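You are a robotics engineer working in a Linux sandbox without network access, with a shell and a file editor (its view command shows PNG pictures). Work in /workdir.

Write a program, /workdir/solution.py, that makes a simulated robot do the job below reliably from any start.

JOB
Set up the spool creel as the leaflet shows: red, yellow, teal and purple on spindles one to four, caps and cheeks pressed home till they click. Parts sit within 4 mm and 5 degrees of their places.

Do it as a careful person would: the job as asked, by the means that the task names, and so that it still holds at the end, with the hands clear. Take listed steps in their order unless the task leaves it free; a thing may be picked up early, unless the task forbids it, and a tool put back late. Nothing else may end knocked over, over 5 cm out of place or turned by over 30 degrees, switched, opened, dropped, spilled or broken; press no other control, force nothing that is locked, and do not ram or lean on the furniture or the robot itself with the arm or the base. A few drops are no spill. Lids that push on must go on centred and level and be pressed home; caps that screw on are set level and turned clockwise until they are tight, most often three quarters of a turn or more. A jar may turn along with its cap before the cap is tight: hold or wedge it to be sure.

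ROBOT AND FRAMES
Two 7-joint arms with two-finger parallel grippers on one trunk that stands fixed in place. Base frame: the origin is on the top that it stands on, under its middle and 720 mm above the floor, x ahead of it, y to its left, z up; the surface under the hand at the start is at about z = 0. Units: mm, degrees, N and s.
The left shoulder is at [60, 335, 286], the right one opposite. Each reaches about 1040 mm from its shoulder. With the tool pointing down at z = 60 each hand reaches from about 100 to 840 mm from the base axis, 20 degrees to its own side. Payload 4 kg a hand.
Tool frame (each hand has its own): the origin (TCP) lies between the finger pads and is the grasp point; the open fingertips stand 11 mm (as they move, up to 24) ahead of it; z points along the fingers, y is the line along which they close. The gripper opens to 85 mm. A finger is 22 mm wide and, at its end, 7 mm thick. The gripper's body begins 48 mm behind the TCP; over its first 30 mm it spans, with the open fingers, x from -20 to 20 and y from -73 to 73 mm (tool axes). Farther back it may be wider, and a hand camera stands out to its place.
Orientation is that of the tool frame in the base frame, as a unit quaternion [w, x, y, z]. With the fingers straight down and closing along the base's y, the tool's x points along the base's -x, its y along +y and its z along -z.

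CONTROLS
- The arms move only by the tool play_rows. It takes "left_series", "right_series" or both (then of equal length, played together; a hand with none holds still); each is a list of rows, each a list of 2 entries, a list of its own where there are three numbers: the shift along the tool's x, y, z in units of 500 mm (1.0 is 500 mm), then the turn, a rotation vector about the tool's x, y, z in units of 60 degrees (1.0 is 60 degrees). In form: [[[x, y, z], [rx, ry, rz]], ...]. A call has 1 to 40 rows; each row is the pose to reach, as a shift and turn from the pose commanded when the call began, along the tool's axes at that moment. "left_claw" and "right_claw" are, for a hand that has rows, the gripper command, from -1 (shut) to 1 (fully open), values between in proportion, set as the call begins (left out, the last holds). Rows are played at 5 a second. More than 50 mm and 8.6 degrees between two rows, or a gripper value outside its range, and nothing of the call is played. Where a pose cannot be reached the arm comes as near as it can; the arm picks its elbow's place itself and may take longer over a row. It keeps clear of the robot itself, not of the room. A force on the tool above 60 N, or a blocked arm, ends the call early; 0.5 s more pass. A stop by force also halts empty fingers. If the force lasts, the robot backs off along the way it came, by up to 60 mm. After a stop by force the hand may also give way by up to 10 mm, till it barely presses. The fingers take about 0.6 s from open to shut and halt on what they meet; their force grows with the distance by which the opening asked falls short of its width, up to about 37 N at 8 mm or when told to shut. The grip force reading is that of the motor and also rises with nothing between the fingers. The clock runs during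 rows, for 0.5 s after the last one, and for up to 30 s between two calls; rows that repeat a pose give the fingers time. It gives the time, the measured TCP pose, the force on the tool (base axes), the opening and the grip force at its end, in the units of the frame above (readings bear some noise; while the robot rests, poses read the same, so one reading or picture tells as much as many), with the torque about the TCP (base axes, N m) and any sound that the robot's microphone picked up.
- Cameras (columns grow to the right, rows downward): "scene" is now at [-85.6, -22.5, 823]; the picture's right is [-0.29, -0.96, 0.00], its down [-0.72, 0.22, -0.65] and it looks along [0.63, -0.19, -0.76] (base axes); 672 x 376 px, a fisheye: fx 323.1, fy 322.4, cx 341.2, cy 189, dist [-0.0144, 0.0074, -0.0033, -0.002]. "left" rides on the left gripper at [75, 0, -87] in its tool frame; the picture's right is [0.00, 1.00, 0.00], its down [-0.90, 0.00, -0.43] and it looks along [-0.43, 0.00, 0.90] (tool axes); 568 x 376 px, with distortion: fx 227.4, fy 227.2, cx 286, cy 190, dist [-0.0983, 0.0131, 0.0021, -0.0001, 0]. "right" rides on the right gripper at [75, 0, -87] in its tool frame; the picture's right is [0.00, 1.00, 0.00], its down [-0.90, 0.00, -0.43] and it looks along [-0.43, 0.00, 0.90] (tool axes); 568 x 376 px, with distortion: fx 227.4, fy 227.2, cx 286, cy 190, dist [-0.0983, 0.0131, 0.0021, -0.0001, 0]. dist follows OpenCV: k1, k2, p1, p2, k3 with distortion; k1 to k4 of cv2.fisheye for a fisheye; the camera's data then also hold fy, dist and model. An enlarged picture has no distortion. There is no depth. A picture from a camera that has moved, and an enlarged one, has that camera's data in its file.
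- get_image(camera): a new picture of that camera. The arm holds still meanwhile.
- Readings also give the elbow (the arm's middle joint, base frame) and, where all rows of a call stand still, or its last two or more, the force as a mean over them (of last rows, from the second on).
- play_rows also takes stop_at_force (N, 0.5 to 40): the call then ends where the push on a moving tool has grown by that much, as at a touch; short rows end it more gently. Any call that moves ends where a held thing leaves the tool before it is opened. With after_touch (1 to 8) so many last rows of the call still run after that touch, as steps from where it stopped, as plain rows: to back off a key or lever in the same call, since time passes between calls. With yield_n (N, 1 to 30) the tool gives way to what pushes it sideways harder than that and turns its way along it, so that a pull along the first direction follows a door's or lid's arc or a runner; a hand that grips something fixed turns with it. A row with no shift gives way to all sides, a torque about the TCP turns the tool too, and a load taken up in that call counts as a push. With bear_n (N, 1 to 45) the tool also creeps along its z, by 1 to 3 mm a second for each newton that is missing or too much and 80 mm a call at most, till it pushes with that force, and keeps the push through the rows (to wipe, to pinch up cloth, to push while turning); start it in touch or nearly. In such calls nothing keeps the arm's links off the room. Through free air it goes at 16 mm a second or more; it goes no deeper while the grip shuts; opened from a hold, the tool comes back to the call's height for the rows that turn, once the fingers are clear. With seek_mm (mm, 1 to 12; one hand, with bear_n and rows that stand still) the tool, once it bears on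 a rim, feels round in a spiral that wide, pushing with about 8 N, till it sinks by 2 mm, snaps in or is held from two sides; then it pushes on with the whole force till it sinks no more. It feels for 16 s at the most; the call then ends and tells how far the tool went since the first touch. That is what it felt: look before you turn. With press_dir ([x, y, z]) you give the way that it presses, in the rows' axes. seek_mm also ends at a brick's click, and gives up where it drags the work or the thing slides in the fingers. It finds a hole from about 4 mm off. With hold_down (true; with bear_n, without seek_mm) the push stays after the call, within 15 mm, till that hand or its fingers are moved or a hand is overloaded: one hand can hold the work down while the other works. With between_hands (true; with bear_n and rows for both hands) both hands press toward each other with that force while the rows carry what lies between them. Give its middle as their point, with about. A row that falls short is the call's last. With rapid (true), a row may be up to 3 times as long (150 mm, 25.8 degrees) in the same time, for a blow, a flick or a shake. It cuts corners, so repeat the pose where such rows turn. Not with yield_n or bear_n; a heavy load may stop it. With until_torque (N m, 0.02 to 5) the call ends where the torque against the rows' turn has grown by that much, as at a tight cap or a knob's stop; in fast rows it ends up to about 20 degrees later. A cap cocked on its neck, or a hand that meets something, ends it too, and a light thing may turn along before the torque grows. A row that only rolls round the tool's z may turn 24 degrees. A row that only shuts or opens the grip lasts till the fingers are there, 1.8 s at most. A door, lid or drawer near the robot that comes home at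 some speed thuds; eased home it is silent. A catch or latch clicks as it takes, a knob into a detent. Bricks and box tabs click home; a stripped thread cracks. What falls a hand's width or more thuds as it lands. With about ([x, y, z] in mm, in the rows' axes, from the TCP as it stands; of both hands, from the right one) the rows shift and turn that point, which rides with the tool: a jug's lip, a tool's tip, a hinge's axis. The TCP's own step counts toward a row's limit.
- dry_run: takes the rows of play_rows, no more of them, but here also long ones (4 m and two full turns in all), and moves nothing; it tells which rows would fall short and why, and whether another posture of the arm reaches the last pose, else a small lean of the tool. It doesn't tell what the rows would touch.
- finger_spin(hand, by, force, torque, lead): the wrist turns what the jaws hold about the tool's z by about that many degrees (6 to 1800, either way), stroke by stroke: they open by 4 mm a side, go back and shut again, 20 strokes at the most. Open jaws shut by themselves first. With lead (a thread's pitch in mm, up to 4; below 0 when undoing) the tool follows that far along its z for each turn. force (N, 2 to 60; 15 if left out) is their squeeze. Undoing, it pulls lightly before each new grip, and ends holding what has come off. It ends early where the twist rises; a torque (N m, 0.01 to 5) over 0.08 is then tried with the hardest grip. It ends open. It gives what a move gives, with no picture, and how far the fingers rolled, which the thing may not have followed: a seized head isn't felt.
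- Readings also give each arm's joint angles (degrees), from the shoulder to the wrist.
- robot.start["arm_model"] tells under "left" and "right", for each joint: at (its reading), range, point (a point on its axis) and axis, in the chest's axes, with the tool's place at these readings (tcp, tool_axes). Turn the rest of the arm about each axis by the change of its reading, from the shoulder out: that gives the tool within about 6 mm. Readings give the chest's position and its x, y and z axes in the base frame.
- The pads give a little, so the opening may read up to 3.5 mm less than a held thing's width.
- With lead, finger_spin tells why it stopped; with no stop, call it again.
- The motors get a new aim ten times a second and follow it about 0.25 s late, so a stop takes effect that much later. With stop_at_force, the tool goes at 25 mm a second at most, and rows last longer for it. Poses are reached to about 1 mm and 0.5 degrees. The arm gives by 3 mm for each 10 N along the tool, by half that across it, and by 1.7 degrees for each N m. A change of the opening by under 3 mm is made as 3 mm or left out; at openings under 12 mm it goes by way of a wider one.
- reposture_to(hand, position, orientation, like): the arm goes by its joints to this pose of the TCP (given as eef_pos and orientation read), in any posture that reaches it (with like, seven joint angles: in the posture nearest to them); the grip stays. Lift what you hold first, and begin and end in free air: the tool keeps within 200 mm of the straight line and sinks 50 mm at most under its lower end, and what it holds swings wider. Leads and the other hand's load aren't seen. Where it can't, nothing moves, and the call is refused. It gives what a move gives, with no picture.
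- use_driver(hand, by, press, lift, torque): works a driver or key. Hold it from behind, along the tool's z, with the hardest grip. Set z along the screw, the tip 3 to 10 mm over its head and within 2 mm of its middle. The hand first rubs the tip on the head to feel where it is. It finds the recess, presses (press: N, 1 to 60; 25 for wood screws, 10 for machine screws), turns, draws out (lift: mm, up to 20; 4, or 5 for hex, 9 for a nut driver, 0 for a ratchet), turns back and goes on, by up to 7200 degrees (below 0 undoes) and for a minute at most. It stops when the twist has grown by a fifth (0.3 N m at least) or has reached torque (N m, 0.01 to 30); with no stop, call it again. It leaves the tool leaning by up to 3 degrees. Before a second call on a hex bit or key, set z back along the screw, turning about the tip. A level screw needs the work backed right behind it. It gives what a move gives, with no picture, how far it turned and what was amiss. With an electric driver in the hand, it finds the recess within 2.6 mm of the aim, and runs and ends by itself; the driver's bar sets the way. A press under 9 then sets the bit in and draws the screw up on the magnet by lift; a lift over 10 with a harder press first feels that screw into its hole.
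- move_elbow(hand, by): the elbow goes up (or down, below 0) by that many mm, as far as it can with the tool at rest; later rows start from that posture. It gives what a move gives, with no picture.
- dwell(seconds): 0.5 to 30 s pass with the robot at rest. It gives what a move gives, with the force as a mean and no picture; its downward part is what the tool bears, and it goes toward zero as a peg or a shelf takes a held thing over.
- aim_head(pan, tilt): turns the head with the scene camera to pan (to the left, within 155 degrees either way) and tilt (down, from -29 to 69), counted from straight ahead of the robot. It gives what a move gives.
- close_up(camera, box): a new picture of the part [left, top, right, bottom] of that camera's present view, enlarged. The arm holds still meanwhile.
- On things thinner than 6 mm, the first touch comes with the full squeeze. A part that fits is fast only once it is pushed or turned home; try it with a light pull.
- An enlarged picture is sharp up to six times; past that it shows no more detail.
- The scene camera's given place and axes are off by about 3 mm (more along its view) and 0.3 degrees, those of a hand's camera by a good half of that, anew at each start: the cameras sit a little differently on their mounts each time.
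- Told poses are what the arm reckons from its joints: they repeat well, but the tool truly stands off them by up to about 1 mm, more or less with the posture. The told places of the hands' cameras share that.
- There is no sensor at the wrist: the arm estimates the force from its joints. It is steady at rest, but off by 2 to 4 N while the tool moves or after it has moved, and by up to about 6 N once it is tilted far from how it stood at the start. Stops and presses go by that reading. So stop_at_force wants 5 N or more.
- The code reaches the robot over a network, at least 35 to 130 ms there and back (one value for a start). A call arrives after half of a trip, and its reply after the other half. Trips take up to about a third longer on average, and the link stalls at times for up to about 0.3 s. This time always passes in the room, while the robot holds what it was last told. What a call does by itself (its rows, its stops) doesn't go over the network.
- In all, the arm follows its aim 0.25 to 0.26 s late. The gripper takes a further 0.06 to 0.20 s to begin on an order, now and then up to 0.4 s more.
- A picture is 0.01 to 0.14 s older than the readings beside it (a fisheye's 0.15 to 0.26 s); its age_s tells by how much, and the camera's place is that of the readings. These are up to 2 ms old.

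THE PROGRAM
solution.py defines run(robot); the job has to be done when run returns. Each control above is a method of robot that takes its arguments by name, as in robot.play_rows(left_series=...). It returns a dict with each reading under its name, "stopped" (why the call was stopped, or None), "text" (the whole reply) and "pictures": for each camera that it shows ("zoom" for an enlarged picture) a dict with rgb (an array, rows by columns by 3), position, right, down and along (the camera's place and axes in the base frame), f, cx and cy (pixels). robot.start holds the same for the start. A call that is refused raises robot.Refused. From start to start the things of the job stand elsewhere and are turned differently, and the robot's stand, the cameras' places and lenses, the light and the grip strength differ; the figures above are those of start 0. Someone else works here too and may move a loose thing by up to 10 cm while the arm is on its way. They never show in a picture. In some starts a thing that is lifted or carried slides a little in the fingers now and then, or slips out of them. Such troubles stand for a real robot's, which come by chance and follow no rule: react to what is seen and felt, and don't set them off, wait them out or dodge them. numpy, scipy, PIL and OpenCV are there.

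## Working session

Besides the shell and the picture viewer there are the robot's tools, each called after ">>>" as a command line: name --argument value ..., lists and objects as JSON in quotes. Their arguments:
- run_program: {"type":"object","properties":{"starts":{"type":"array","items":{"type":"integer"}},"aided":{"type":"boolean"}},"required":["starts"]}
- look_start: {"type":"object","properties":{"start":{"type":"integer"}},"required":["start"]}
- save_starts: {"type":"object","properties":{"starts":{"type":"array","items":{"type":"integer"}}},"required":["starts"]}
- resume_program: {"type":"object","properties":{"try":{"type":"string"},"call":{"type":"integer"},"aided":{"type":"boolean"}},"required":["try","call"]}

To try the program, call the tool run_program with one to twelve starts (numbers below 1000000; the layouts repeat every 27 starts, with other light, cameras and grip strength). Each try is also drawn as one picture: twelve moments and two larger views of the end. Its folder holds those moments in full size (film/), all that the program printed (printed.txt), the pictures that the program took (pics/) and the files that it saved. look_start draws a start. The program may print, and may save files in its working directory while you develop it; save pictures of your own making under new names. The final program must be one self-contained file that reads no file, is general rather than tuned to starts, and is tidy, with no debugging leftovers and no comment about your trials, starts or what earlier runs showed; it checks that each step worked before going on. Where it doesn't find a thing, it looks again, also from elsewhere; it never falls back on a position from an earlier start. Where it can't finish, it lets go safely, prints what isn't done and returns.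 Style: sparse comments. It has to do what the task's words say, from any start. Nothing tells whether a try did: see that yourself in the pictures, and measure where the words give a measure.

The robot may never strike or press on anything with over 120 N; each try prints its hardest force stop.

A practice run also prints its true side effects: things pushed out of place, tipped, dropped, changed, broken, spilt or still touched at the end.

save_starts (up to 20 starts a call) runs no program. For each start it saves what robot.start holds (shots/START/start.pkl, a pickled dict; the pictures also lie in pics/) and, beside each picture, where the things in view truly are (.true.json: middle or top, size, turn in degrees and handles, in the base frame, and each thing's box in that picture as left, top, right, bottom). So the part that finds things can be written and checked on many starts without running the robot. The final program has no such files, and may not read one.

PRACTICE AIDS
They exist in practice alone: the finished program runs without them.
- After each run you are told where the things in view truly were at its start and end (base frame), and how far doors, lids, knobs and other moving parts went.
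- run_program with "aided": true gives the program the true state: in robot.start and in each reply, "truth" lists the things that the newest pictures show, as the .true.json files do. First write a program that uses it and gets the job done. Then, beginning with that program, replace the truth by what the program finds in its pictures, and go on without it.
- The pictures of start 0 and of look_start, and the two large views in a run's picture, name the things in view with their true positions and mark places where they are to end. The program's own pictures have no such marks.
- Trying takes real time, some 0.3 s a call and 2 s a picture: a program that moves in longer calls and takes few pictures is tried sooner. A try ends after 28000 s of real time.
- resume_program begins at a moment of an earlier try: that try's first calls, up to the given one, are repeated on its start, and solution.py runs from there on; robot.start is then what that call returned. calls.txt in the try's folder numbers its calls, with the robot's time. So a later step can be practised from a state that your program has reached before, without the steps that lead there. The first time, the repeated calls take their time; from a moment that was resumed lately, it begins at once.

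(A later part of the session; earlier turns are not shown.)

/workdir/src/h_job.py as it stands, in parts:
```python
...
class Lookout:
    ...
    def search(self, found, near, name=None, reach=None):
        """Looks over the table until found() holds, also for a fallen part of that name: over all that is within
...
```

```bash
cd /workdir; for s in 10 19 3; do echo == $s; grep -E "ERR|!!|insert [0-9]+ .*(stop_at|saf)|insert .*height" runs/024_start$s/log.txt | python3 -c "
import sys,re
out=''
for l in sys.stdin:
    if 'ERR' in l: out+='\n'+l.split('ERR')[1].strip()+': '
    elif '!!' in l: out+=' !!'+l.split('!!')[1].strip()[:50]+' '
    elif 'height' in l: out+=' => '+l.split('height')[1].strip()
    else: out+=' '+re.search(r'\} \[ *\S+ +\S+ +(\S+?) *\]',l)[1]
print(out)"; done
```

```text
== 10

washer [2.54 2.41]:  134.6 134.6 134.6 134.7 134.5 134.6 51.4 => 5.7
washer [ 2.18 -2.74]:  133. 132.8 132.9 132.6 132.7 132.9 132.7 132.7 49.7 => 6.4
washer [0.72 3.43]:  137.6 137.8 137.7 137.5 120.5 137.5 136.3 137.6 137.5 !!insert Awkward the washer doesn't find its way in  73.8 => 25.3
washer [-0.51 -3.46]:  134.6 134.5 134.2 51.2 => 5.8
red spool [-1.45  3.73]:  176. 175.9 175.9 175.7 175.7 175.6 175.6 89.6 => -2.1
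yellow spool [2.16 3.37]:  187. 187. 186.7 186.8 147.5 186.5 186.3 186.6 186.7 !!insert Awkward the yellow spool doesn't find its w  95.3 => -0.6
teal spool [0.89 3.9 ]:  176.1 176.3 176.2 176.1 90. => -1.0
purple spool [4.   0.06]:  176.4 176.3 90.1 => -0.6
cap [ 3.22 -1.36]:  144.1 143.8 132. => -0.2
cap [-3.33 -1.07]:  143.8 132.1 => -0.3
cap [-3.    1.81]:  141.6 141.6 141.4 141.6 141.5 141.6 141.2 130.1 => -1.0
cap [1.67 3.07]:  143.5 143.3 143.4 143.5 131.9 => 0.6
cheek [ 1.58 -1.53]:  95.9 95.1 95.3 81.2 => 4.0
cheek [1.51 1.6 ]:  91.8 91.4 92. 92.1 78. => 0.5
reed [ 2.32 -1.9 ]:  138.1 126. 93.5 => -1.5
bar [-0.09  3.5 ]:  100.1 95.2 101.7 104.7 87.6 => 3.7
bar [-2.93 -1.92]:  102.7 103.5 92.9 93.1 108.9 87.3 => 4.3
== 19

washer [-2.44 -2.51]:  135.6 135.5 135.8 135.7 135.7 54.4 => 8.7
washer [-1.49 -3.17]:  133.3 133.3 133.3 98. 133.6 131.7 133.5 133.6 133.6 !!insert Awkward the washer doesn't find its way in  !!set_aside Lost the washer slipped out of the finge  74.4 => 24.5
washer [-2.51  2.44]:  133.2 131.3 133.3 133.2 133.4 133.2 133.2 49.4 => 5.9
washer [2.08 2.81]:  134.3 134.3 134.2 134.6 51.5 => 6.2
red spool [1.69 3.62]:  176.5 176.1 176.2 176.1 91.7 => 0.4
yellow spool [4.   0.08]:  174.9 174.9 88.7 => -1.1 !!fetch Lost the teal spool slipped out of the finge 
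teal spool [-2.87  2.79]:  163. 137.4 162.9 162.9 162.6 162.6 162.7 76.9 => -0.3
purple spool [0.01 4.  ]:  175.2 175.2 175.2 175. 89.1 => -1.6
cap [ 1.69 -3.06]:  140.7 140.6 140.7 140.7 140.5 140.7 140.8 140.7 129.1 => -1.2
cap [-3.31  1.13]:  144.7 144.9 144.9 145. 145. 145.1 145. 133.6 => 0.4
cap [-3.35 -1.01]:  144.1 133.3 => 0.0
cap [0.69 3.43]:  143.4 143.6 143.3 143.5 131.9 => -0.5
cheek [-2.19 -0.26]:  90.4 78. => 0.6
cheek [ 0.07 -2.2 ]:  93.3 93.2 93.4 79.5 => 0.3
reed [ 2.86 -0.91]:  99.4 => 2.8
bar [-1.24 -3.27]:  !!insert Hiccup the hand met something  86.5 => 3.3
bar [ 2.67 -2.13]:  86.6 => 4.4
== 3

washer [2.27 2.66]:  133.6 134. 134.1 133.8 133.7 133.7 51.7 => 6.4
washer [3.5  0.14]:  135.6 135.4 53.2 => 7.2
washer [ 3.47 -0.43]:  133.1 132.9 49.6 => 5.7
washer [-3.31  1.14]:  133.7 105.7 133.7 133.7 133.6 133.6 134.2 51.5 => 6.6
red spool [-1.36  3.76]:  176.1 176.2 176.2 176.1 173.7 176.2 175.9 90.2 => -1.6
yellow spool [ 0.6  -3.96]:  176.2 176.1 176.2 90.3 => -2.1
teal spool [1.05 3.86]:  175.7 175.8 175.6 175.6 89.5 => -1.9
purple spool [ 3.94 -0.7 ]:  175.3 175.3 89.1 => -1.1
cap [ 2.13 -2.78]:  143.1 143.1 142.9 131.5 => -0.3
cap [-3.1  -1.63]:  144.6 144.6 144.5 144.3 144.5 132.9 => -0.5
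cap [ 1.37 -3.22]:  144. 143.8 143.8 132.3 => -1.0
cap [3.46 0.55]:  144.6 144.6 132.8 => 0.0
cheek [0.73 2.08]:  91.5 91.2 91.6 91.3 77.6 => 0.1
cheek [-2.14 -0.5 ]:  91.3 89.2 91.7 91.5 91.9 77.8 => -0.1
reed [ 1.46 -2.62]:  129.7 112.6 135.7 96.5 => 2.4
bar [ 1.31 -3.25]:  87.1 => 3.8
bar [ 3.34 -0.91]:  92.6 93.6 89.1 => 8.5
```

```bash
cd /workdir && ls && wc -l src/* && cat dev/build.sh && cat src/h_job.py
```

```text
dev
fits
pics
runs
shots
solution.py
src
start0
  198 src/a_geom.py
   37 src/b_parts.py
  175 src/c_view.py
   83 src/c_xfind.py
  119 src/d_arm.py
  150 src/e_hand.py
  247 src/f_bench.py
  211 src/g_plan.py
  427 src/h_job.py
 1647 total
#!/bin/bash
# build.sh [extra files]: library plus a development script
cd /workdir; cat src/?_*.py "$@" > solution.py


# ---------------------------------------------------------------- looking for things

class Lookout:
    def __init__(self, robot, bench, planner):
        self.robot, self.bench, self.planner, self.hands = robot, bench, planner, bench.hands
        self.vantages = []

    def overview(self):
        """Three enlarged pictures of the head's camera that cover the table."""
        eye = self.robot.get_image(camera="scene")["pictures"]["scene"]
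        K = np.array([[eye["f"], 0, eye["cx"]], [0, eye["fy"], eye["cy"]], [0, 0, 1]])
        axes, views = np.array([eye[k] for k in ("right", "down", "along")]), []
        for y in (-480, 0, 480):
            points = (grid((-40, 720), (y - 380, y + 380), 380.0).reshape(1, -1, 3) - eye["position"]) @ axes.T
            pixels = cv2.fisheye.projectPoints(points, np.zeros(3), np.zeros(3), K, np.array(eye["dist"], float))[0][0]
            box = np.clip([pixels.min(0), pixels.max(0)], 0, eye["rgb"].shape[1::-1]).astype(int).ravel().tolist()
            views.append(View(self.robot.close_up(camera="scene", box=box)["pictures"]["zoom"]))
        return views

    def survey(self):
        for hand in self.hands:
            hand.swing(hand.joints, PARKED)
        self.hands[0].call("aim_head", pan=0, tilt=69)
        views = self.overview()
        self.bench.find_fixtures(views)
        self.bench.find_walls(views)
        self.bench.take_stock(views)

    def prepare(self):
        """Whatever is still missing of the first survey and the cameras' calibration."""
        bench = self.bench
        if not bench.fixtures:
            self.survey()
        self.search(lambda: len(bench.fixtures) == len(FIXTURES), bench.spots.mean(0))
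        if len(bench.fixtures) < len(FIXTURES):
            raise Hopeless("a part of the kit is not to be seen")
        for hand in self.hands:
            if not hand.calibrated:
                self.calibrate(hand)

    def look_at(self, point, distance, hands=None, seen_from=(), part=None):
        """Brings the camera of the better placed hand over the point."""
        options = [(*self.planner.vantage(hand, point, distance, seen_from, part), hand) for hand in hands or self.hands]
        cost, posture, hand = min(options, key=lambda option: option[0])
        if not np.isfinite(cost):
            raise Hiccup("no camera gets a view of that place")
        self.planner.go(hand, posture)
        return hand

    def search(self, found, near, name=None, reach=None):
        """Looks over the table until found() holds, also for a fallen part of that name: over all that is within
        reach of a place, or else over what hasn't been seen yet."""
        bench = self.bench
        left = np.linalg.norm(bench.spots - near * [1, 1, 0], axis=1) < reach if reach else bench.unseen
        while not found() and left.any():
            spots = bench.spots[left]
            crowd = np.linalg.norm(spots[:, None] - spots, axis=2) < 150
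            chosen = crowd[(np.minimum(crowd.sum(1), 20) / (200 + np.linalg.norm(spots - near, axis=1))).argmax()]
            left[np.flatnonzero(left)[chosen]] = False
            point = spots[chosen].mean(0)
            try:
                hand = self.look_at(point, 400, None, [T for p, T in self.vantages if np.linalg.norm(p - point) < 120])
            except Hiccup:
                continue
            self.vantages.append((point, hand.pose))
            if len(bench.fixtures) < len(FIXTURES):
                bench.find_fixtures([hand.look()])
            view, area = self.scan(hand, point, 200)
            if not reach:
                bench.take_stock([view], *area)
            if name and not found():
                self.find_fallen(hand, view, name, area)

    def scan(self, hand, point, reach):
        area = about(point[0], reach), about(point[1], reach)
        return hand.look(grid(*area, reach).reshape(-1, 3)), area

    def second_view(self, hand, part):
        self.look_at(part.middle, 200 + part.solid.radius / 2, [hand], [hand.pose], part)
        return hand.look(part.corners(), 30)

    def find_fallen(self, hand, view, name, area):
        """Tries each way that the part might lie, level or propped up, and confirms the best from another side."""
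        bench, things = self.bench, self.bench.things()

        def ranked(views, trials, least, overlap):
            results = []
            for part, spread, bonus in trials:
                pose, share = fit(views, part, spread, things)
                if share > least and bench.has_room_for(part.at(pose), overlap):
                    results.append((share + bonus, (part.at(pose), spread, bonus)))
            return [trial for _, trial in sorted(results, key=lambda result: -result[0])]

        guesses = [new_part(name, guess) for guess in bench.guesses(view, name, *area)]
        trials = [(part, leeway(part, shifts, turns), bonus) for part in guesses if view.shows(part, things) > 0.3
                  for shifts, turns, bonus in (((4, 4, 0.7), (0, 0, 6), 0.08), ((5, 5, 4), (6, 6, 6), 0))]
        likely = ranked([view], trials, 0.6, 8)
        for _ in range(2):
            if likely:
                second = self.second_view(hand, likely[0][0])
                shown = [second.shows(trial[0], things) > 0.3 for trial in likely]
                for part, spread, _ in ranked([view, second], list(itertools.compress(likely, shown))[:8], 0.7, 3):
                    if fit([second], part, spread / 10, things)[1] > 0.65:
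                        return bench.fallen.append(part)
                likely = [trial for trial, done in zip(likely[1:], shown[1:]) if not done]

    def hunt(self, lost):
        """Looks for a part around the place where it was last known."""
        bench = self.bench
        bench.forget(lost)
        known = len(bench.named(lost.name))
        for reach in (110, 260):
            self.search(lambda: len(bench.named(lost.name)) > known, lost.middle, lost.name, reach)

    def find_again(self, hand, name, spread, company=()):
        """Fits a fixture, with the parts in its company, to a picture: where it was, or else where its colours are."""
        thing = self.bench.fixtures[name]
        view = hand.look(thing.corners(), 40)

        def fitted(pose, spread):
            thing.pose = pose
            mounted = [part for part in self.bench.assembled() if part.name in company]
            others = [t for t in self.bench.things(thing) if t.name not in company]
            return fit([view], [thing, *mounted], spread, [*others, hand.load] if hand.held else others)

        before = on_table(thing.pose)
        pose, share = fitted(before, spread)
        if share < 0.8:
            view = hand.look()
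            for _, guess in PATTERNS[name].search([view], about(before[0, 3], 130), about(before[1, 3], 130)):
                other = fitted(guess, (8, 8, 1, 0.1, 0.1, 3))
                if other[1] > share + 0.1:
                    pose, share = other
        thing.pose = on_table(pose) if share > 0.45 else before
        if share <= 0.45:
            raise Hiccup(f"the {name} doesn't show clearly")
        return pose, view

    def calibrate(self, hand):
        """Finds how the camera sits on its mount, from views of the base from four sides."""
        base, tools, seen = self.bench.base, [], []
        for _ in range(4):
            self.look_at(base.middle, 290, [hand], tools)
            tools.append(hand.pose)
            pose, view = self.find_again(hand, "base", (6, 6, 2, 0.3, 0.3, 2))
            seen.append(fit([view], base.at(pose), (1, 1, 2, 0.4, 0.4, 0.4), self.bench.things(base))[0])

        def misfit(x):
            X, B = pose_of(x[:6]), shift(*x[6:9]) @ turn(z=x[9]) @ shift(z=50)
            errors = [numbers(inv(B) @ W @ X @ inv(W) @ S @ shift(z=50)) / np.repeat([0.5, 0.1], 3)
                      for W, S in zip(tools, seen)]
            return np.r_[np.ravel(errors), x[:6] / np.repeat([2, 0.25], 3), x[8] / 0.7]

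        best = least_squares(misfit, np.r_[np.zeros(6), base.pose[:3, 3], yaw_of(base.pose)])
        if np.abs(best.fun).max() > 4:
            raise Hiccup("the views of the base disagree")
        hand.correction, hand.calibrated = pose_of(best.x[:6]), True
        base.pose = shift(*best.x[6:8]) @ turn(z=best.x[9])

    def study_rack(self):
        rack = self.bench.fixtures["rack"]
        hand = self.look_at(rack.middle, 330)
        places = [inv(rack.pose) @ part.pose for part in self.bench.racked]
        self.find_again(hand, "rack", (7, 7, 0.5, 0.1, 0.1, 3))
        for part, place in zip(self.bench.racked, places):
            part.pose = rack.pose @ place
        self.bench.rack_studied = True

    def next_part(self, name):
        """The part of that name to take next: one that has fallen, or else the one seen best."""
        bench = self.bench
        if not bench.rack_studied and any(part.name == name for part in bench.racked):
            self.study_rack()
        for _ in range(3):
            self.search(lambda: bench.named(name), bench.base.middle, name)
            if bench.named(name):
                return max(bench.named(name), key=lambda part: round(bench.scores.get(part, 1), 1))
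            bench.unseen[:] = True
        raise Hopeless(f"no {name} is to be seen")

    def sight(self, hand, part):
        """Looks over the place of a loose part, and returns the part as it now stands."""
        if part not in self.bench.loose:
            return part
        known = len(self.bench.named(part.name))
        view, area = self.scan(hand, part.middle, 130)
        self.bench.take_stock([view], *area)
        for there in self.bench.named(part.name):
            if apart(there.pose, part.pose) < 22:
                return there
        if len(self.bench.named(part.name)) < known:
            raise Lost(part, "is gone")
        raise Hiccup(f"the {part.name} has been moved")

    def check_load(self, hand):
        """Measures how the part sits in the fingers."""
        load, kind = hand.load, kind_of(hand.held.name)
        across, swivel = hand.pose[:3, 1], (0.4, 1.2 if kind.free is ROUND else 0.5, 0.4)
        spread = leeway(load, kind.slide, swivel, np.array([np.cross(across, UP), across, UP]))
        pose, share = best_fit([hand.look(load.corners(), 12)], load, spread)
        if share < 0.5:
            raise Awkward(f"the {load.name} doesn't show in the fingers")
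        hand.held = load.at(inv(hand.pose) @ pose)

    def examine(self, hand, part):
        """Measures a part that has been let go; a long or half hidden one from two sides."""
        kind, things = kind_of(part.name), self.bench.things(part)
        views = [hand.look(part.corners(), 15)]
        spread = np.multiply((0.8, 0.8, 1.2, 0.8, 0.8, 0.5), kind.free)
        pose, share = best_fit(views, part, spread, things)
        if kind.long or share < 0.8 or misplacement(part, pose) > SEATED or views[0].shows(part, things) < 0.3:
            pose, share = best_fit([*views, self.second_view(hand, part)], part, spread, things)
        if share < 0.6:
            raise Lost(part, "is not where it was let go")
        part.pose = pose


# ---------------------------------------------------------------- the job

SEATED = 3.0
TRIES = 12
HOPS = [(0, 0), (1, 0), (-1, 0), (0, 1), (0, -1), (1, 1), (-1, -1), (1, -1), (-1, 1)]


class Job:
    def __init__(self, robot):
        reading, self.sounds = dict(robot.start), []
        self.hands = [Hand(robot, side, reading, self.sounds) for side in ("left", "right")]
        self.bench = Bench(self.hands)
        self.planner = Planner(self.bench)
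        self.lookout = Lookout(robot, self.bench, self.planner)

    @property
    def holder(self):
        return next((hand for hand in self.hands if hand.held), None)

    @property
    def clicked(self):
        return self.sounds[-1:] == ["snap"]

    def fetch(self, part, hand, posture, spin, grasp):
        """Takes up a part, as planned."""
        bench, kind = self.bench, kind_of(part.name)
        self.planner.go(hand, posture)
        hand.open(grasp.opening, rest=1)
        part, views = self.lookout.sight(hand, part), []
        level = np.abs(part.pose[2, :3]).max() > 0.9999
        spread = leeway(part, (3, 3, 0.8), (0, 0, 2)) if level else leeway(part, (2, 2, 2), (2, 2, 2))
        if part in bench.racked:
            spread = np.multiply((3, 1.5, 0.7, 1.5, 0.2, 1), kind.free)
        for near in (False, True):
            views.append(hand.look(part.corners(), 15))
            pose, share = best_fit(views, part, spread, bench.things(part))
            if share < 0.65 and (near or views[0].shows(part, bench.things(part)) > 0.3):
                raise Lost(part, "doesn't show clearly")
            part.pose = pose
            tool = part.pose @ spin @ grasp.pose
            if not np.isfinite(self.planner.room_for(upward(tool[None], lift_of(part)), grasp.opening, part)[0]):
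                raise Hiccup(f"there is no room for the fingers at the {part.name}")
            height = 0 if near else part.corners()[:, 2].max() + 12 - hand.lowest(tool)
            hand.approach(shift(z=hand.pose[2, 3] - tool[2, 3]) @ tool, shift(z=height) @ tool, rest=2)
        hand.open(0, rest=2)
        held = inv(hand.pose) @ part.pose @ spin
        held[1, 3] = 0
        if abs(hand.gap - grasp.width + 1) > 4 or hand.move(shift(z=15) @ tool, stop_at_force=20)["stopped"]:
            hand.open(grasp.opening)
            raise Lost(part, "doesn't come with the fingers")
        bench.forget(part)
        hand.held, hand.grasp = part.at(held), grasp
        hand.move(shift(z=max(lift_of(part), 15)) @ tool)

    def aim(self, hand, seat):
        """Brings the load beside its seat and measures both. Returns the pose that the load has to reach."""
        base, kind = self.bench.base, kind_of(hand.held.name)
        for _ in range(4):
            posture, goal = self.planner.place(hand, base.pose @ seat)
            planned, goal = goal @ inv(hand.held.pose), inv(base.pose) @ goal
            self.planner.go(hand, posture)
            self.lookout.check_load(hand)
            pose, _ = self.lookout.find_again(hand, "base", (4, 4, 0.7, 0.1, 0.1, 1), ["cheek"] * kind.long)
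            if np.all(np.abs(numbers(inv(planned) @ pose @ goal @ inv(hand.held.pose))) < 8):
                break
        pose = shift(z=pose[2, 3]) @ on_table(pose)
        if not kind.long:
            mouth = apply(pose @ seat, [(x, y, kind.entry - d) for x in (-22, 22) for y in (-22, 22) for d in (0, 20)])
            pose = fit([hand.look(mouth)], base.at(pose), (0.5, 0.5, 0.2, 0, 0, 0), [*self.bench.things(base), hand.load])[0]
        return pose @ goal

    def insert(self, hand, goal):
        """Lowers the load gently into its seat; if it lands on the rim, it tries again a little to each side."""
        kind, let_go = kind_of(hand.held.name), hand.grasp.let_go
        seated = goal @ inv(hand.held.pose)
        hand.approach(shift(z=hand.pose[2, 3] - seated[2, 3]) @ seated, shift(z=kind.entry + 6) @ seated)
        for hop in HOPS:
            tool = shift(*goal[:2, :2] @ hop * kind.hop) @ seated
            hand.settle(shift(z=kind.entry + 4) @ tool)
            hand.move(shift(z=let_go or -3) @ tool, step=3.0, stop_at_force=8)
            if hand.pose[2, 3] - seated[2, 3] < max(let_go + 4, 0.4 * kind.entry):
                return
            hand.move(shift(z=5) @ hand.pose)
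        raise Awkward(f"the {hand.held.name} doesn't find its way in")

    def let_go(self, hand, pose):
        """Leaves the load at that pose, and returns it."""
        part, hand.held = hand.held.at(pose), None
        self.bench.fallen.append(part)
        hand.open(hand.grasp.width + kind_of(part.name).slack, rest=3)
        self.rise(hand)
        return part

    def rise(self, hand):
        by = CARRY - hand.lowest(hand.pose)
        if by > 2:
            hand.move(shift(z=by) @ hand.pose)

    def press(self, part):
        """Presses a part from above with shut fingertips until it clicks. Returns the hand."""
        hand, posture, tool = self.planner.pressing(part)
        hand.open(0, rest=1)
        self.planner.go(hand, posture)
        hand.approach(shift(z=10) @ tool)
        hand.move(shift(z=-8) @ tool, step=4.0, stop_at_force=8)
        for force in (30, 45):
            if not self.clicked:
                hand.move(hand.pose, rest=7, bear_n=force, press_dir=(-UP @ tool[:3, :3]).tolist())
        hand.move(shift(z=15) @ hand.pose)
        hand.open(50, rest=1)
        self.rise(hand)
        return hand

    def set_aside(self, hand, rests):
        """Sets the load down on the first of these resting places that the arm can reach."""
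        for rest in rests:
            with contextlib.suppress(Awkward):
                posture, goal = self.planner.place(hand, rest)
                self.planner.go(hand, posture)
                tool = goal @ inv(hand.held.pose)
                hand.approach(shift(z=hand.pose[2, 3] - tool[2, 3]) @ tool, shift(z=30) @ tool)
                hand.move(shift(z=-5) @ tool, step=4.0, stop_at_force=7)
                return self.let_go(hand, goal)
        raise Hiccup(f"there is no place to set the {hand.held.name} down")

    def take(self, part, seat):
        """Fetches a part in a grasp that suits its seat. If there is none, it lays the part where there is one."""
        cost, *plan = self.planner.pick(part, seat)
        if np.isfinite(cost):
            return self.fetch(part, *plan)
        for rest in self.planner.resting_places(part):
            cost, *plan = self.planner.pick(part, rest)
            if np.isfinite(cost) and np.isfinite(self.planner.pick(part.at(rest), seat, part)[0]):
                self.fetch(part, *plan)
                self.lookout.check_load(self.holder)
                self.set_aside(self.holder, [rest])
                raise Hiccup(f"the {part.name} had to be laid another way")
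        raise Lost(part, "lies where the fingers can't take it")

    def attempt(self, name, seat):
        bench, kind = self.bench, kind_of(name)

        def sits(part, pressed):
            return misplacement(part, bench.base.pose @ seat) < SEATED + 2 * (kind.clicks and not pressed)

        self.lookout.prepare()
        if not self.holder:
            part = self.lookout.next_part(name)
            if not sits(part, pressed=False):
                self.take(part, bench.base.pose @ seat)
        hand = self.holder
        if hand:
            self.insert(hand, self.aim(hand, seat))
            part = self.let_go(hand, bench.base.pose @ seat)
        self.lookout.examine(hand or self.lookout.look_at(part.middle, 250, part=part), part)
        if kind.clicks and not self.clicked and sits(part, pressed=False):
            self.lookout.examine(self.press(part.at(bench.base.pose @ seat)), part)
        if not sits(part, pressed=True):
            raise Hiccup(f"the {name} doesn't sit in its place")
        if kind.clicks and not self.clicked:
            raise Hiccup(f"the {name} doesn't click")
        bench.forget(part)
        bench.placed.append(part.at(seat))

    def recover(self, trouble):
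        self.planner.shunned += self.planner.tried
        for hand in self.hands:
            self.rise(hand)
        if isinstance(trouble, Awkward) and self.holder:
            self.set_aside(self.holder, self.planner.resting_places(self.holder.load))
        if isinstance(trouble, Lost):
            self.lookout.hunt(trouble.part)

    def step(self, name, seat):
        self.sounds.clear()
        self.planner.shunned.clear()
        trouble = None
        for _ in range(TRIES):
            try:
                if trouble:
                    self.recover(trouble)
                return self.attempt(name, seat)
            except Hiccup as hiccup:
                trouble = hiccup
        raise Hopeless(str(trouble))

    def withdraw(self):
        """Sets down whatever is still held, and takes both hands clear."""
        for hand in self.hands:
            try:
                self.rise(hand)
                if hand.held:
                    self.set_aside(hand, self.planner.resting_places(hand.load))
                self.planner.travel(hand, PARKED)
            except Hiccup as hiccup:
                print(f"The {hand.side} hand stays where it is: {hiccup}.")


def run(robot):
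    job = Job(robot)
    try:
        while job.bench.remaining():
            job.step(*job.bench.remaining()[0])
    except Hopeless as reason:
        print(f"Stopped: {reason}.")
    job.withdraw()
    missing = [name for name, _ in job.bench.remaining()]
    print("Not done: " + ", ".join(missing) + "." if missing else "The creel is set up.")
```

```bash
cd /workdir && cat src/a_geom.py src/b_parts.py src/d_arm.py
```

```text
"""Sets up the spool creel: washers, spools, caps, cheeks, reed and tension bars, in the leaflet's order."""
import contextlib
import dataclasses
import functools
import itertools
import re

import cv2
import numpy as np
from scipy.ndimage import gaussian_filter1d
from scipy.optimize import least_squares
from scipy.spatial.transform import Rotation

UP = np.array([0.0, 0.0, 1.0])


# ---------------------------------------------------------------- poses (4 x 4, mm and degrees)

def shift(x=0.0, y=0.0, z=0.0):
    T = np.eye(4)
    T[:3, 3] = x, y, z
    return T


def turn(x=0.0, y=0.0, z=0.0):
    T = np.eye(4)
    T[:3, :3] = Rotation.from_rotvec([x, y, z], degrees=True).as_matrix()
    return T


def inv(T):
    return np.linalg.inv(T)


def apply(T, points):
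    return np.asarray(points, float) @ T[:3, :3].T + T[:3, 3]


def rotvec(T):
    return Rotation.from_matrix(T[:3, :3]).as_rotvec(degrees=True)


def unit(v):
    return v / np.maximum(np.linalg.norm(v, axis=-1, keepdims=True), 1e-9)


def yaw_of(T):
    return np.degrees(np.arctan2(T[1, 0], T[0, 0]))


def lean_of(T):
    return np.degrees(np.arccos(np.clip(T[2, 2], -1, 1)))


def apart(A, B):
    return np.linalg.norm(A[:3, 3] - B[:3, 3])


def numbers(T):
    return np.r_[T[:3, 3], rotvec(T)]


def pose_of(six):
    return shift(*six[:3]) @ turn(*six[3:])


def blend(A, B, t):
    T = A @ turn(*rotvec(inv(A) @ B) * t)
    T[:3, 3] = A[:3, 3] + (B[:3, 3] - A[:3, 3]) * t
    return T


# ---------------------------------------------------------------- shapes

class Piece:
    """A box, or a cylinder along one axis, between two corners; a cut one is taken out of its solid."""

    def __init__(self, x, y, z, axis=None, cut=False, drawn=True):
        span = np.array([(-s, s) if np.isscalar(s) else s for s in (x, y, z)], float)
        self.middle, self.half = span.mean(1), np.ptp(span, axis=1) / 2
        self.axis, self.cut, self.drawn = axis, cut, drawn

    def distance(self, points):
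        p = np.abs(points - self.middle)
        if self.axis is None:
            d = p - self.half
        else:
            a, b, c = self.axis, (self.axis + 1) % 3, (self.axis + 2) % 3
            d = np.stack([p[..., a] - self.half[a], np.hypot(p[..., b], p[..., c]) - self.half[b]], -1)
        return np.linalg.norm(np.maximum(d, 0), axis=-1) + np.minimum(d.max(-1), 0)

    def creases(self, step):
        """Yields points, their tangents and two normals of the faces that meet there."""
        E = np.eye(3)
        if self.axis is None:
            for a, s, t in itertools.product(range(3), (-1, 1), (-1, 1)):
                u, v = E[(a + 1) % 3] * s, E[(a + 2) % 3] * t
                points = self.middle + (u + v) * self.half + self.along(a, step)
                yield [np.broadcast_to(w, points.shape) for w in (points, E[a], u, v)]
            return
        a, radius = self.axis, self.half[(self.axis + 1) % 3]
        angle = np.linspace(0, 2 * np.pi, max(24, int(2 * np.pi * radius / step)), endpoint=False)[:, None]
        out = np.cos(angle) * E[(a + 1) % 3] + np.sin(angle) * E[(a + 2) % 3]
        for s in (-1, 1):
            points = self.middle + out * radius + E[a] * s * self.half[a]
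            yield [np.broadcast_to(w, points.shape) for w in (points, np.cross(E[a], out), out, E[a] * s)]

    def flanks(self, eye, step):
        """Yields the two lines where a cylinder's side turns away from the eye."""
        axis, radius = np.eye(3)[self.axis], self.half[(self.axis + 1) % 3]
        to_eye = (eye - self.middle) * (1 - axis)
        cos = radius / max(np.linalg.norm(to_eye), 1e-6)
        for s in (-1, 1) if cos < 0.7 else ():
            out = unit(to_eye) * cos + np.cross(axis, unit(to_eye)) * s * np.sqrt(1 - cos ** 2)
            points = self.middle + out * radius + self.along(self.axis, step)
            yield [np.broadcast_to(w, points.shape) for w in (points, axis, out)]

    def along(self, a, step):
        n = max(2, int(2 * self.half[a] / step))
        return np.outer((2 * np.arange(n) + 1) / n - 1, np.eye(3)[a] * self.half[a])


class Solid:
    def __init__(self, *pieces, step=2.0):
        self.pieces, self.step = pieces, step
        self.low = np.min([p.middle - p.half for p in pieces if not p.cut], 0)
        self.high = np.max([p.middle + p.half for p in pieces if not p.cut], 0)
        self.middle, self.radius = (self.low + self.high) / 2, np.linalg.norm(self.high - self.low) / 2
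        self.sharp = None

    def distance(self, points):
        d = np.min([p.distance(points) for p in self.pieces if not p.cut], 0)
        return np.max([d] + [0.02 - p.distance(points) for p in self.pieces if p.cut], 0)

    def outline(self, eye):
        """Points, tangents and outward directions of the edges that may show from the eye."""
        if self.sharp is None:
            found = [edge for p in self.pieces if p.drawn for edge in p.creases(self.step)]
            P, T, U, V = (np.concatenate(c) for c in zip(*found))
            sides = np.array([s * U + t * V for s in (-1, 1) for t in (-1, 1)])
            empty = self.distance(P + 0.2 * sides) > 0
            keep = empty.sum(0) % 2 == 1
            self.sharp = P[keep], T[keep], unit((sides * empty[..., None]).sum(0))[keep]
        lines = [line for p in self.pieces if p.drawn and p.axis is not None and not p.cut
                 for line in p.flanks(eye, self.step)]
        return [np.concatenate(c) for c in zip(self.sharp, *lines)]

    def balls(self):
        """Rows of x, y, z and radius that fill the solid, with the corners of its boxes."""
        rows = []
        for p in self.pieces:
            if p.cut:
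                continue
            r = p.half.min()
            n = np.ceil(2 * (p.half - r) / max(1.3 * r, 7)).astype(int) + 1
            grid = np.array(list(itertools.product(*map(np.linspace, r - p.half, p.half - r, n)))) + p.middle
            grid = grid[p.distance(grid) < 0.5 - r]
            rim = np.concatenate([edge[0][::1 if p.axis is None else 2] for edge in p.creases(1e3)])
            if p.axis is None:
                rim = p.middle + p.half * np.array(list(itertools.product((-1, 1), repeat=3)))
            rows += [np.c_[grid, np.full(len(grid), r)], np.c_[rim, np.zeros(len(rim))]]
        return np.concatenate(rows)


class Thing:
    def __init__(self, solid, pose, name=""):
        self.solid, self.pose, self.name = solid, pose, name

    @property
    def middle(self):
        return apply(self.pose, self.solid.middle)

    def at(self, pose):
        return Thing(self.solid, pose, self.name)

    def boxed(self, margin):
        return Thing(Solid(Piece(*zip(self.solid.low - margin, self.solid.high + margin))), self.pose)

    def corners(self):
        return apply(self.pose, list(itertools.product(*zip(self.solid.low, self.solid.high))))

    def distance(self, points):
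        return self.solid.distance((points - self.pose[:3, 3]) @ self.pose[:3, :3])

    def hides(self, points, eye):
        """Which of the points this thing hides from the eye."""
        to_eye, reach = unit(eye - points), np.linalg.norm(eye - points, axis=1)
        near = np.linalg.norm(np.cross(self.middle - points, to_eye), axis=1) < self.solid.radius
        live, gone, hidden = np.flatnonzero(near), np.zeros(len(points)), np.zeros(len(points), bool)
        for _ in range(60):
            if not len(live):
                break
            d = self.distance(points[live] + to_eye[live] * gone[live, None])
            hidden[live[d < 0]] = True
            gone[live] += np.maximum(d, 0.8)
            live = live[(d >= 0) & (gone[live] < reach[live])]
        return hidden


# ---------------------------------------------------------------- the kit's parts, each in its own frame

DECK, TIP = 24.0, 115.6
SPINDLES = [(x, 47.0) for x in (-105, -35, 35, 105)]
SLOTS = [(x, -40.0) for x in (-100, 100)]
PEGS = [(x, 0.0) for x in (-81, -27, 27, 81)]
YARNS = ("red", "yellow", "teal", "purple")
CHEEK_PLACES = [(-65.0, 95.0), (45.0, 95.0)]


def about(middle, half):
    return middle - half, middle + half


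BASE = Solid(Piece(145, 80, (0, DECK)),
             *[Piece(about(x, 4), about(y, 4), (DECK - 1, TIP - 2.3), axis=2) for x, y in SPINDLES],
             *[Piece(about(x, 2.5), about(y, 2.5), (TIP - 3, TIP), axis=2) for x, y in SPINDLES],
             *[Piece(about(x, 6.27), about(y, 20.3), (10, DECK), cut=True) for x, y in SLOTS], step=3)
WASHER = Solid(Piece(18.95, 18.95, (0, 5), axis=2), Piece(4.6, 4.6, (0, 5), axis=2, cut=True))
SPOOL = Solid(Piece(26, 26, (0, 5), axis=2), Piece(24.4, 24.4, (1, 69), axis=2), Piece(26, 26, (65, 70), axis=2),
              Piece(5.1, 5.1, (0, 70), axis=2, cut=True))
CAP = Solid(Piece(10.4, 10.4, (0, 15.8), axis=2), Piece(7.5, 7.5, (15, 17.8), axis=2, drawn=False),
            Piece(4.4, 4.4, (15, 19.8), axis=2), step=1)
CHEEK = Solid(Piece(36, 6, (0, 12)), Piece(20, 6, (-13, 1), drawn=False),
              *[Piece(about(x, 16.2), 6, (12, 36.3)) for x in (-19.8, 19.8)],
              *[Piece(about(s * x, half - inset), 6, (36.3, top)) for s in (-1, 1)
                for x, half in ((9.55, 5.95), (31.25, 4.75)) for inset, top in ((0, 54.3), (1.5, 58.3))])
REED = Solid(Piece(107.7, 3, (0, 61.6)), *[Piece(about(x, 3), 7.2, (0, 61.6)) for x in (-110.5, 110.5)], step=3)
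BAR = Solid(Piece(108.5, 4.6, 4.6, axis=0), Piece(115.6, 4.4, 4.4, axis=0, drawn=False),
            *[Piece(about(x, 3), 8.3, 8.3, axis=0) for x in (-110.5, 110.5)])
BOARD = Solid(Piece(110, (-35, 85), (0, 8)),
              *[Piece(about(x, r), r, (7, top), axis=2, drawn=False) for x, _ in PEGS for r, top in ((3, 28), (8, 16))], step=3)
RACK = Solid(Piece(115, 120, (0, 6)), Piece(110, (79, 111), (5, 20), drawn=False),
             *[Piece(about(x, 6), (-110, 50), (5, 28), drawn=False) for x in (-60, 60)], step=3)
LEAFLET = Solid(*[Piece(212, 99 - 0.36 * z, (z, z + 38), drawn=False) for z in range(0, 266, 38)])


# ---------------------------------------------------------------- the robot's own shape

LENS = np.array([75.0, 0.0, -87.0])
LENS_AXES = np.array([[0, 1, 0], [-0.902, 0, -0.432], [-0.432, 0, 0.902]])
POST = Solid(Piece(47, 47, (0, 335), axis=2))
MAST_FOOT = Solid(Piece(50, 50, (0, 75), axis=2), Piece((-65, 75), 27, (70, 110)))


def fingertip(gap):
    """How far the fingertips stand ahead of the TCP at this opening."""
    return np.sqrt(57 ** 2 - (gap / 2 - 6) ** 2) - 33


@functools.lru_cache(None)
def fingers(gap):
    h, t = gap / 2, fingertip(gap)
    pieces = [Piece(20, 63 + 0.14 * gap, (-97, -49), drawn=False)]
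    for s in (-1, 1):
        def side(a, b):
            return sorted((s * a, s * b))
        pieces += [Piece(11, side(h, h + 6.5), (t - 37.5, t)),
                   Piece(8, side(h + 1, h + 10.8), (t - 43, t - 6.5), drawn=False),
                   Piece(8, side(h + 1, h + 12.7), (t - 43, t - 9), drawn=False),
                   Piece(15, side(h - 1, h + 30), (t - 57, t - 43), drawn=False),
                   Piece(19, side(max(h - 12, 0), min(h + 46, 75)), (t - 76, t - 56), drawn=False)]
    return Solid(*pieces, step=1.5)


@functools.lru_cache(None)
def hand_balls(gap):
    rest = Solid(Piece(38, 38, (-172, -96), axis=2), Piece((-56, -34), 16, (-125, -80)),
                 Piece((63, 98), 13, (-117, -81)), Piece((35, 70), 9, (-128, -102)),
                 Piece((30, 80), 46, (-178, -128)), Piece(46, 46, (-355, -165), axis=2))
    return np.concatenate([fingers(gap).balls, rest.balls])


def place_balls(poses, balls):
    """Balls given in a frame, at each of that frame's poses."""
    centres = balls[:, :3] @ np.swapaxes(poses[..., :3, :3], -1, -2) + poses[..., None, :3, 3]
    return np.concatenate([centres, np.broadcast_to(balls[:, 3:], (*centres.shape[:-1], 1))], -1)


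def clearance(balls, things, far):
    """The least gap, up to far, between each set of balls and each thing."""
    x, y, z, r = np.ascontiguousarray(balls.reshape(-1, 4).T)
    lows, highs = [c - r - far for c in (x, y, z)], [c + r + far for c in (x, y, z)]
    span = np.min(lows, 1), np.max(highs, 1)
    gaps = np.full((len(balls), len(things)), float(far))
    for k, thing in enumerate(things):
        low, high = thing.corners().min(0), thing.corners().max(0)
        if np.all(span[0] < high) and np.all(span[1] > low):
            near = np.flatnonzero(np.all([(lows[a] < high[a]) & (highs[a] > low[a]) for a in range(3)], 0))
            d = thing.distance(np.c_[x[near], y[near], z[near]]) - r[near]
            np.minimum.at(gaps[:, k], near // (len(r) // len(balls)), d)
    return gaps


def rod(a, b, radius):
    length = np.linalg.norm(b - a)
    T = shift(*a)
    T[:3, :3] = Rotation.align_vectors([b - a], [UP])[0].as_matrix()
    return Thing(Solid(Piece(radius, radius, (-radius, length + radius), axis=2)), T)


class Arm:
    """Kinematics of one arm, elbow up; its third joint is the free choice."""

    def __init__(self, start, side):
        model = start["arm_model"][side]
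        chest = shift(*start["chest position"])
        chest[:3, :3] = np.array(start["chest axes"], float).T
        self.axes, self.points = unit(np.array(model["axis"]) @ chest[:3, :3].T), apply(chest, model["point"])
        self.at, self.limits = np.array(model["at"]), np.array(model["range"], float)
        self.tool = shift(*model["tcp"])
        self.tool[:3, :3] = np.array(model["tool_axes"]).T
        self.tool = chest @ self.tool
        tool, points, axes = (a[0] for a in self.forward(np.zeros((1, 7))))
        self.signs, self.upright = np.sign(axes.sum(1)), tool[:3, :3]
        self.shoulder = np.r_[points[0, :2], points[1, 2]]
        self.lengths = np.diff([*points[1::2, 2], tool[2, 3]])

    def forward(self, joints):
        T = np.tile(np.eye(4), (len(joints), 1, 1))
        points, axes = [], []
        for point, axis, angle in zip(self.points, self.axes, np.radians(joints - self.at).T):
            points.append(T[:, :3, :3] @ point + T[:, :3, 3])
            axes.append(T[:, :3, :3] @ axis)
            T[:, :3, :3] = T[:, :3, :3] @ Rotation.from_rotvec(np.outer(angle, axis)).as_matrix()
            T[:, :3, 3] = points[-1] - T[:, :3, :3] @ point
        return T @ self.tool, np.stack(points, 1), np.stack(axes, 1)

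    def inverse(self, poses, third):
        """Joint angles for each pose, and how far they stay from their limits (negative: out of reach)."""
        upper, fore, hand = self.lengths
        w = poses[:, :3, 3] - hand * poses[:, :3, 2] - self.shoulder
        cos = ((w ** 2).sum(1) - upper ** 2 - fore ** 2) / (2 * upper * fore)
        q4 = np.arccos(np.clip(cos, -1, 1))
        q3 = np.radians(third) * self.signs[2] + np.zeros(len(w))
        a, b, c = fore * np.sin(q4) * np.cos(q3), fore * np.sin(q4) * np.sin(q3), upper + fore * np.cos(q4)
        out = np.sqrt(np.maximum(w[:, 0] ** 2 + w[:, 1] ** 2 - b ** 2, 0))
        q1 = np.arctan2(w[:, 1], w[:, 0]) - np.arctan2(b, out)
        q2 = np.arctan2(out, w[:, 2]) - np.arctan2(a, c)
        elbow = Rotation.from_euler("ZYZ", np.c_[q1, q2, q3]) * Rotation.from_rotvec(np.outer(q4, [0, 1, 0]))
        M = elbow.as_matrix().transpose(0, 2, 1) @ poses[:, :3, :3] @ self.upright.T
        wrist = np.arctan2(M[:, 1, 2], M[:, 0, 2]), np.arccos(np.clip(M[:, 2, 2], -1, 1)), np.arctan2(M[:, 2, 1], -M[:, 2, 0])
        joints = np.degrees(np.stack([q1, q2, q3, q4, *wrist], 1)) * self.signs
        room = np.minimum(joints - self.limits[:, 0], self.limits[:, 1] - joints)
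        room[:, 3] = np.minimum(room[:, 3] * 1.5, joints[:, 3] - 14)
        room[:, 5] = np.minimum(room[:, 5], joints[:, 5] - 8)
        return joints, np.where(out > 60, room.min(1), -1)

    def link_balls(self, joints):
        points = self.forward(joints)[1]
        t = np.linspace(0, 1, 8)[:, None]
        centres = np.concatenate([points[:, 1, None] * (1 - t[2:]) + points[:, 3, None] * t[2:],
                                  points[:, 3, None] * (1 - t[1:]) + points[:, 5, None] * t[1:]], 1)
        return np.concatenate([centres, np.full((*centres.shape[:2], 1), 58.0)], 2)
```

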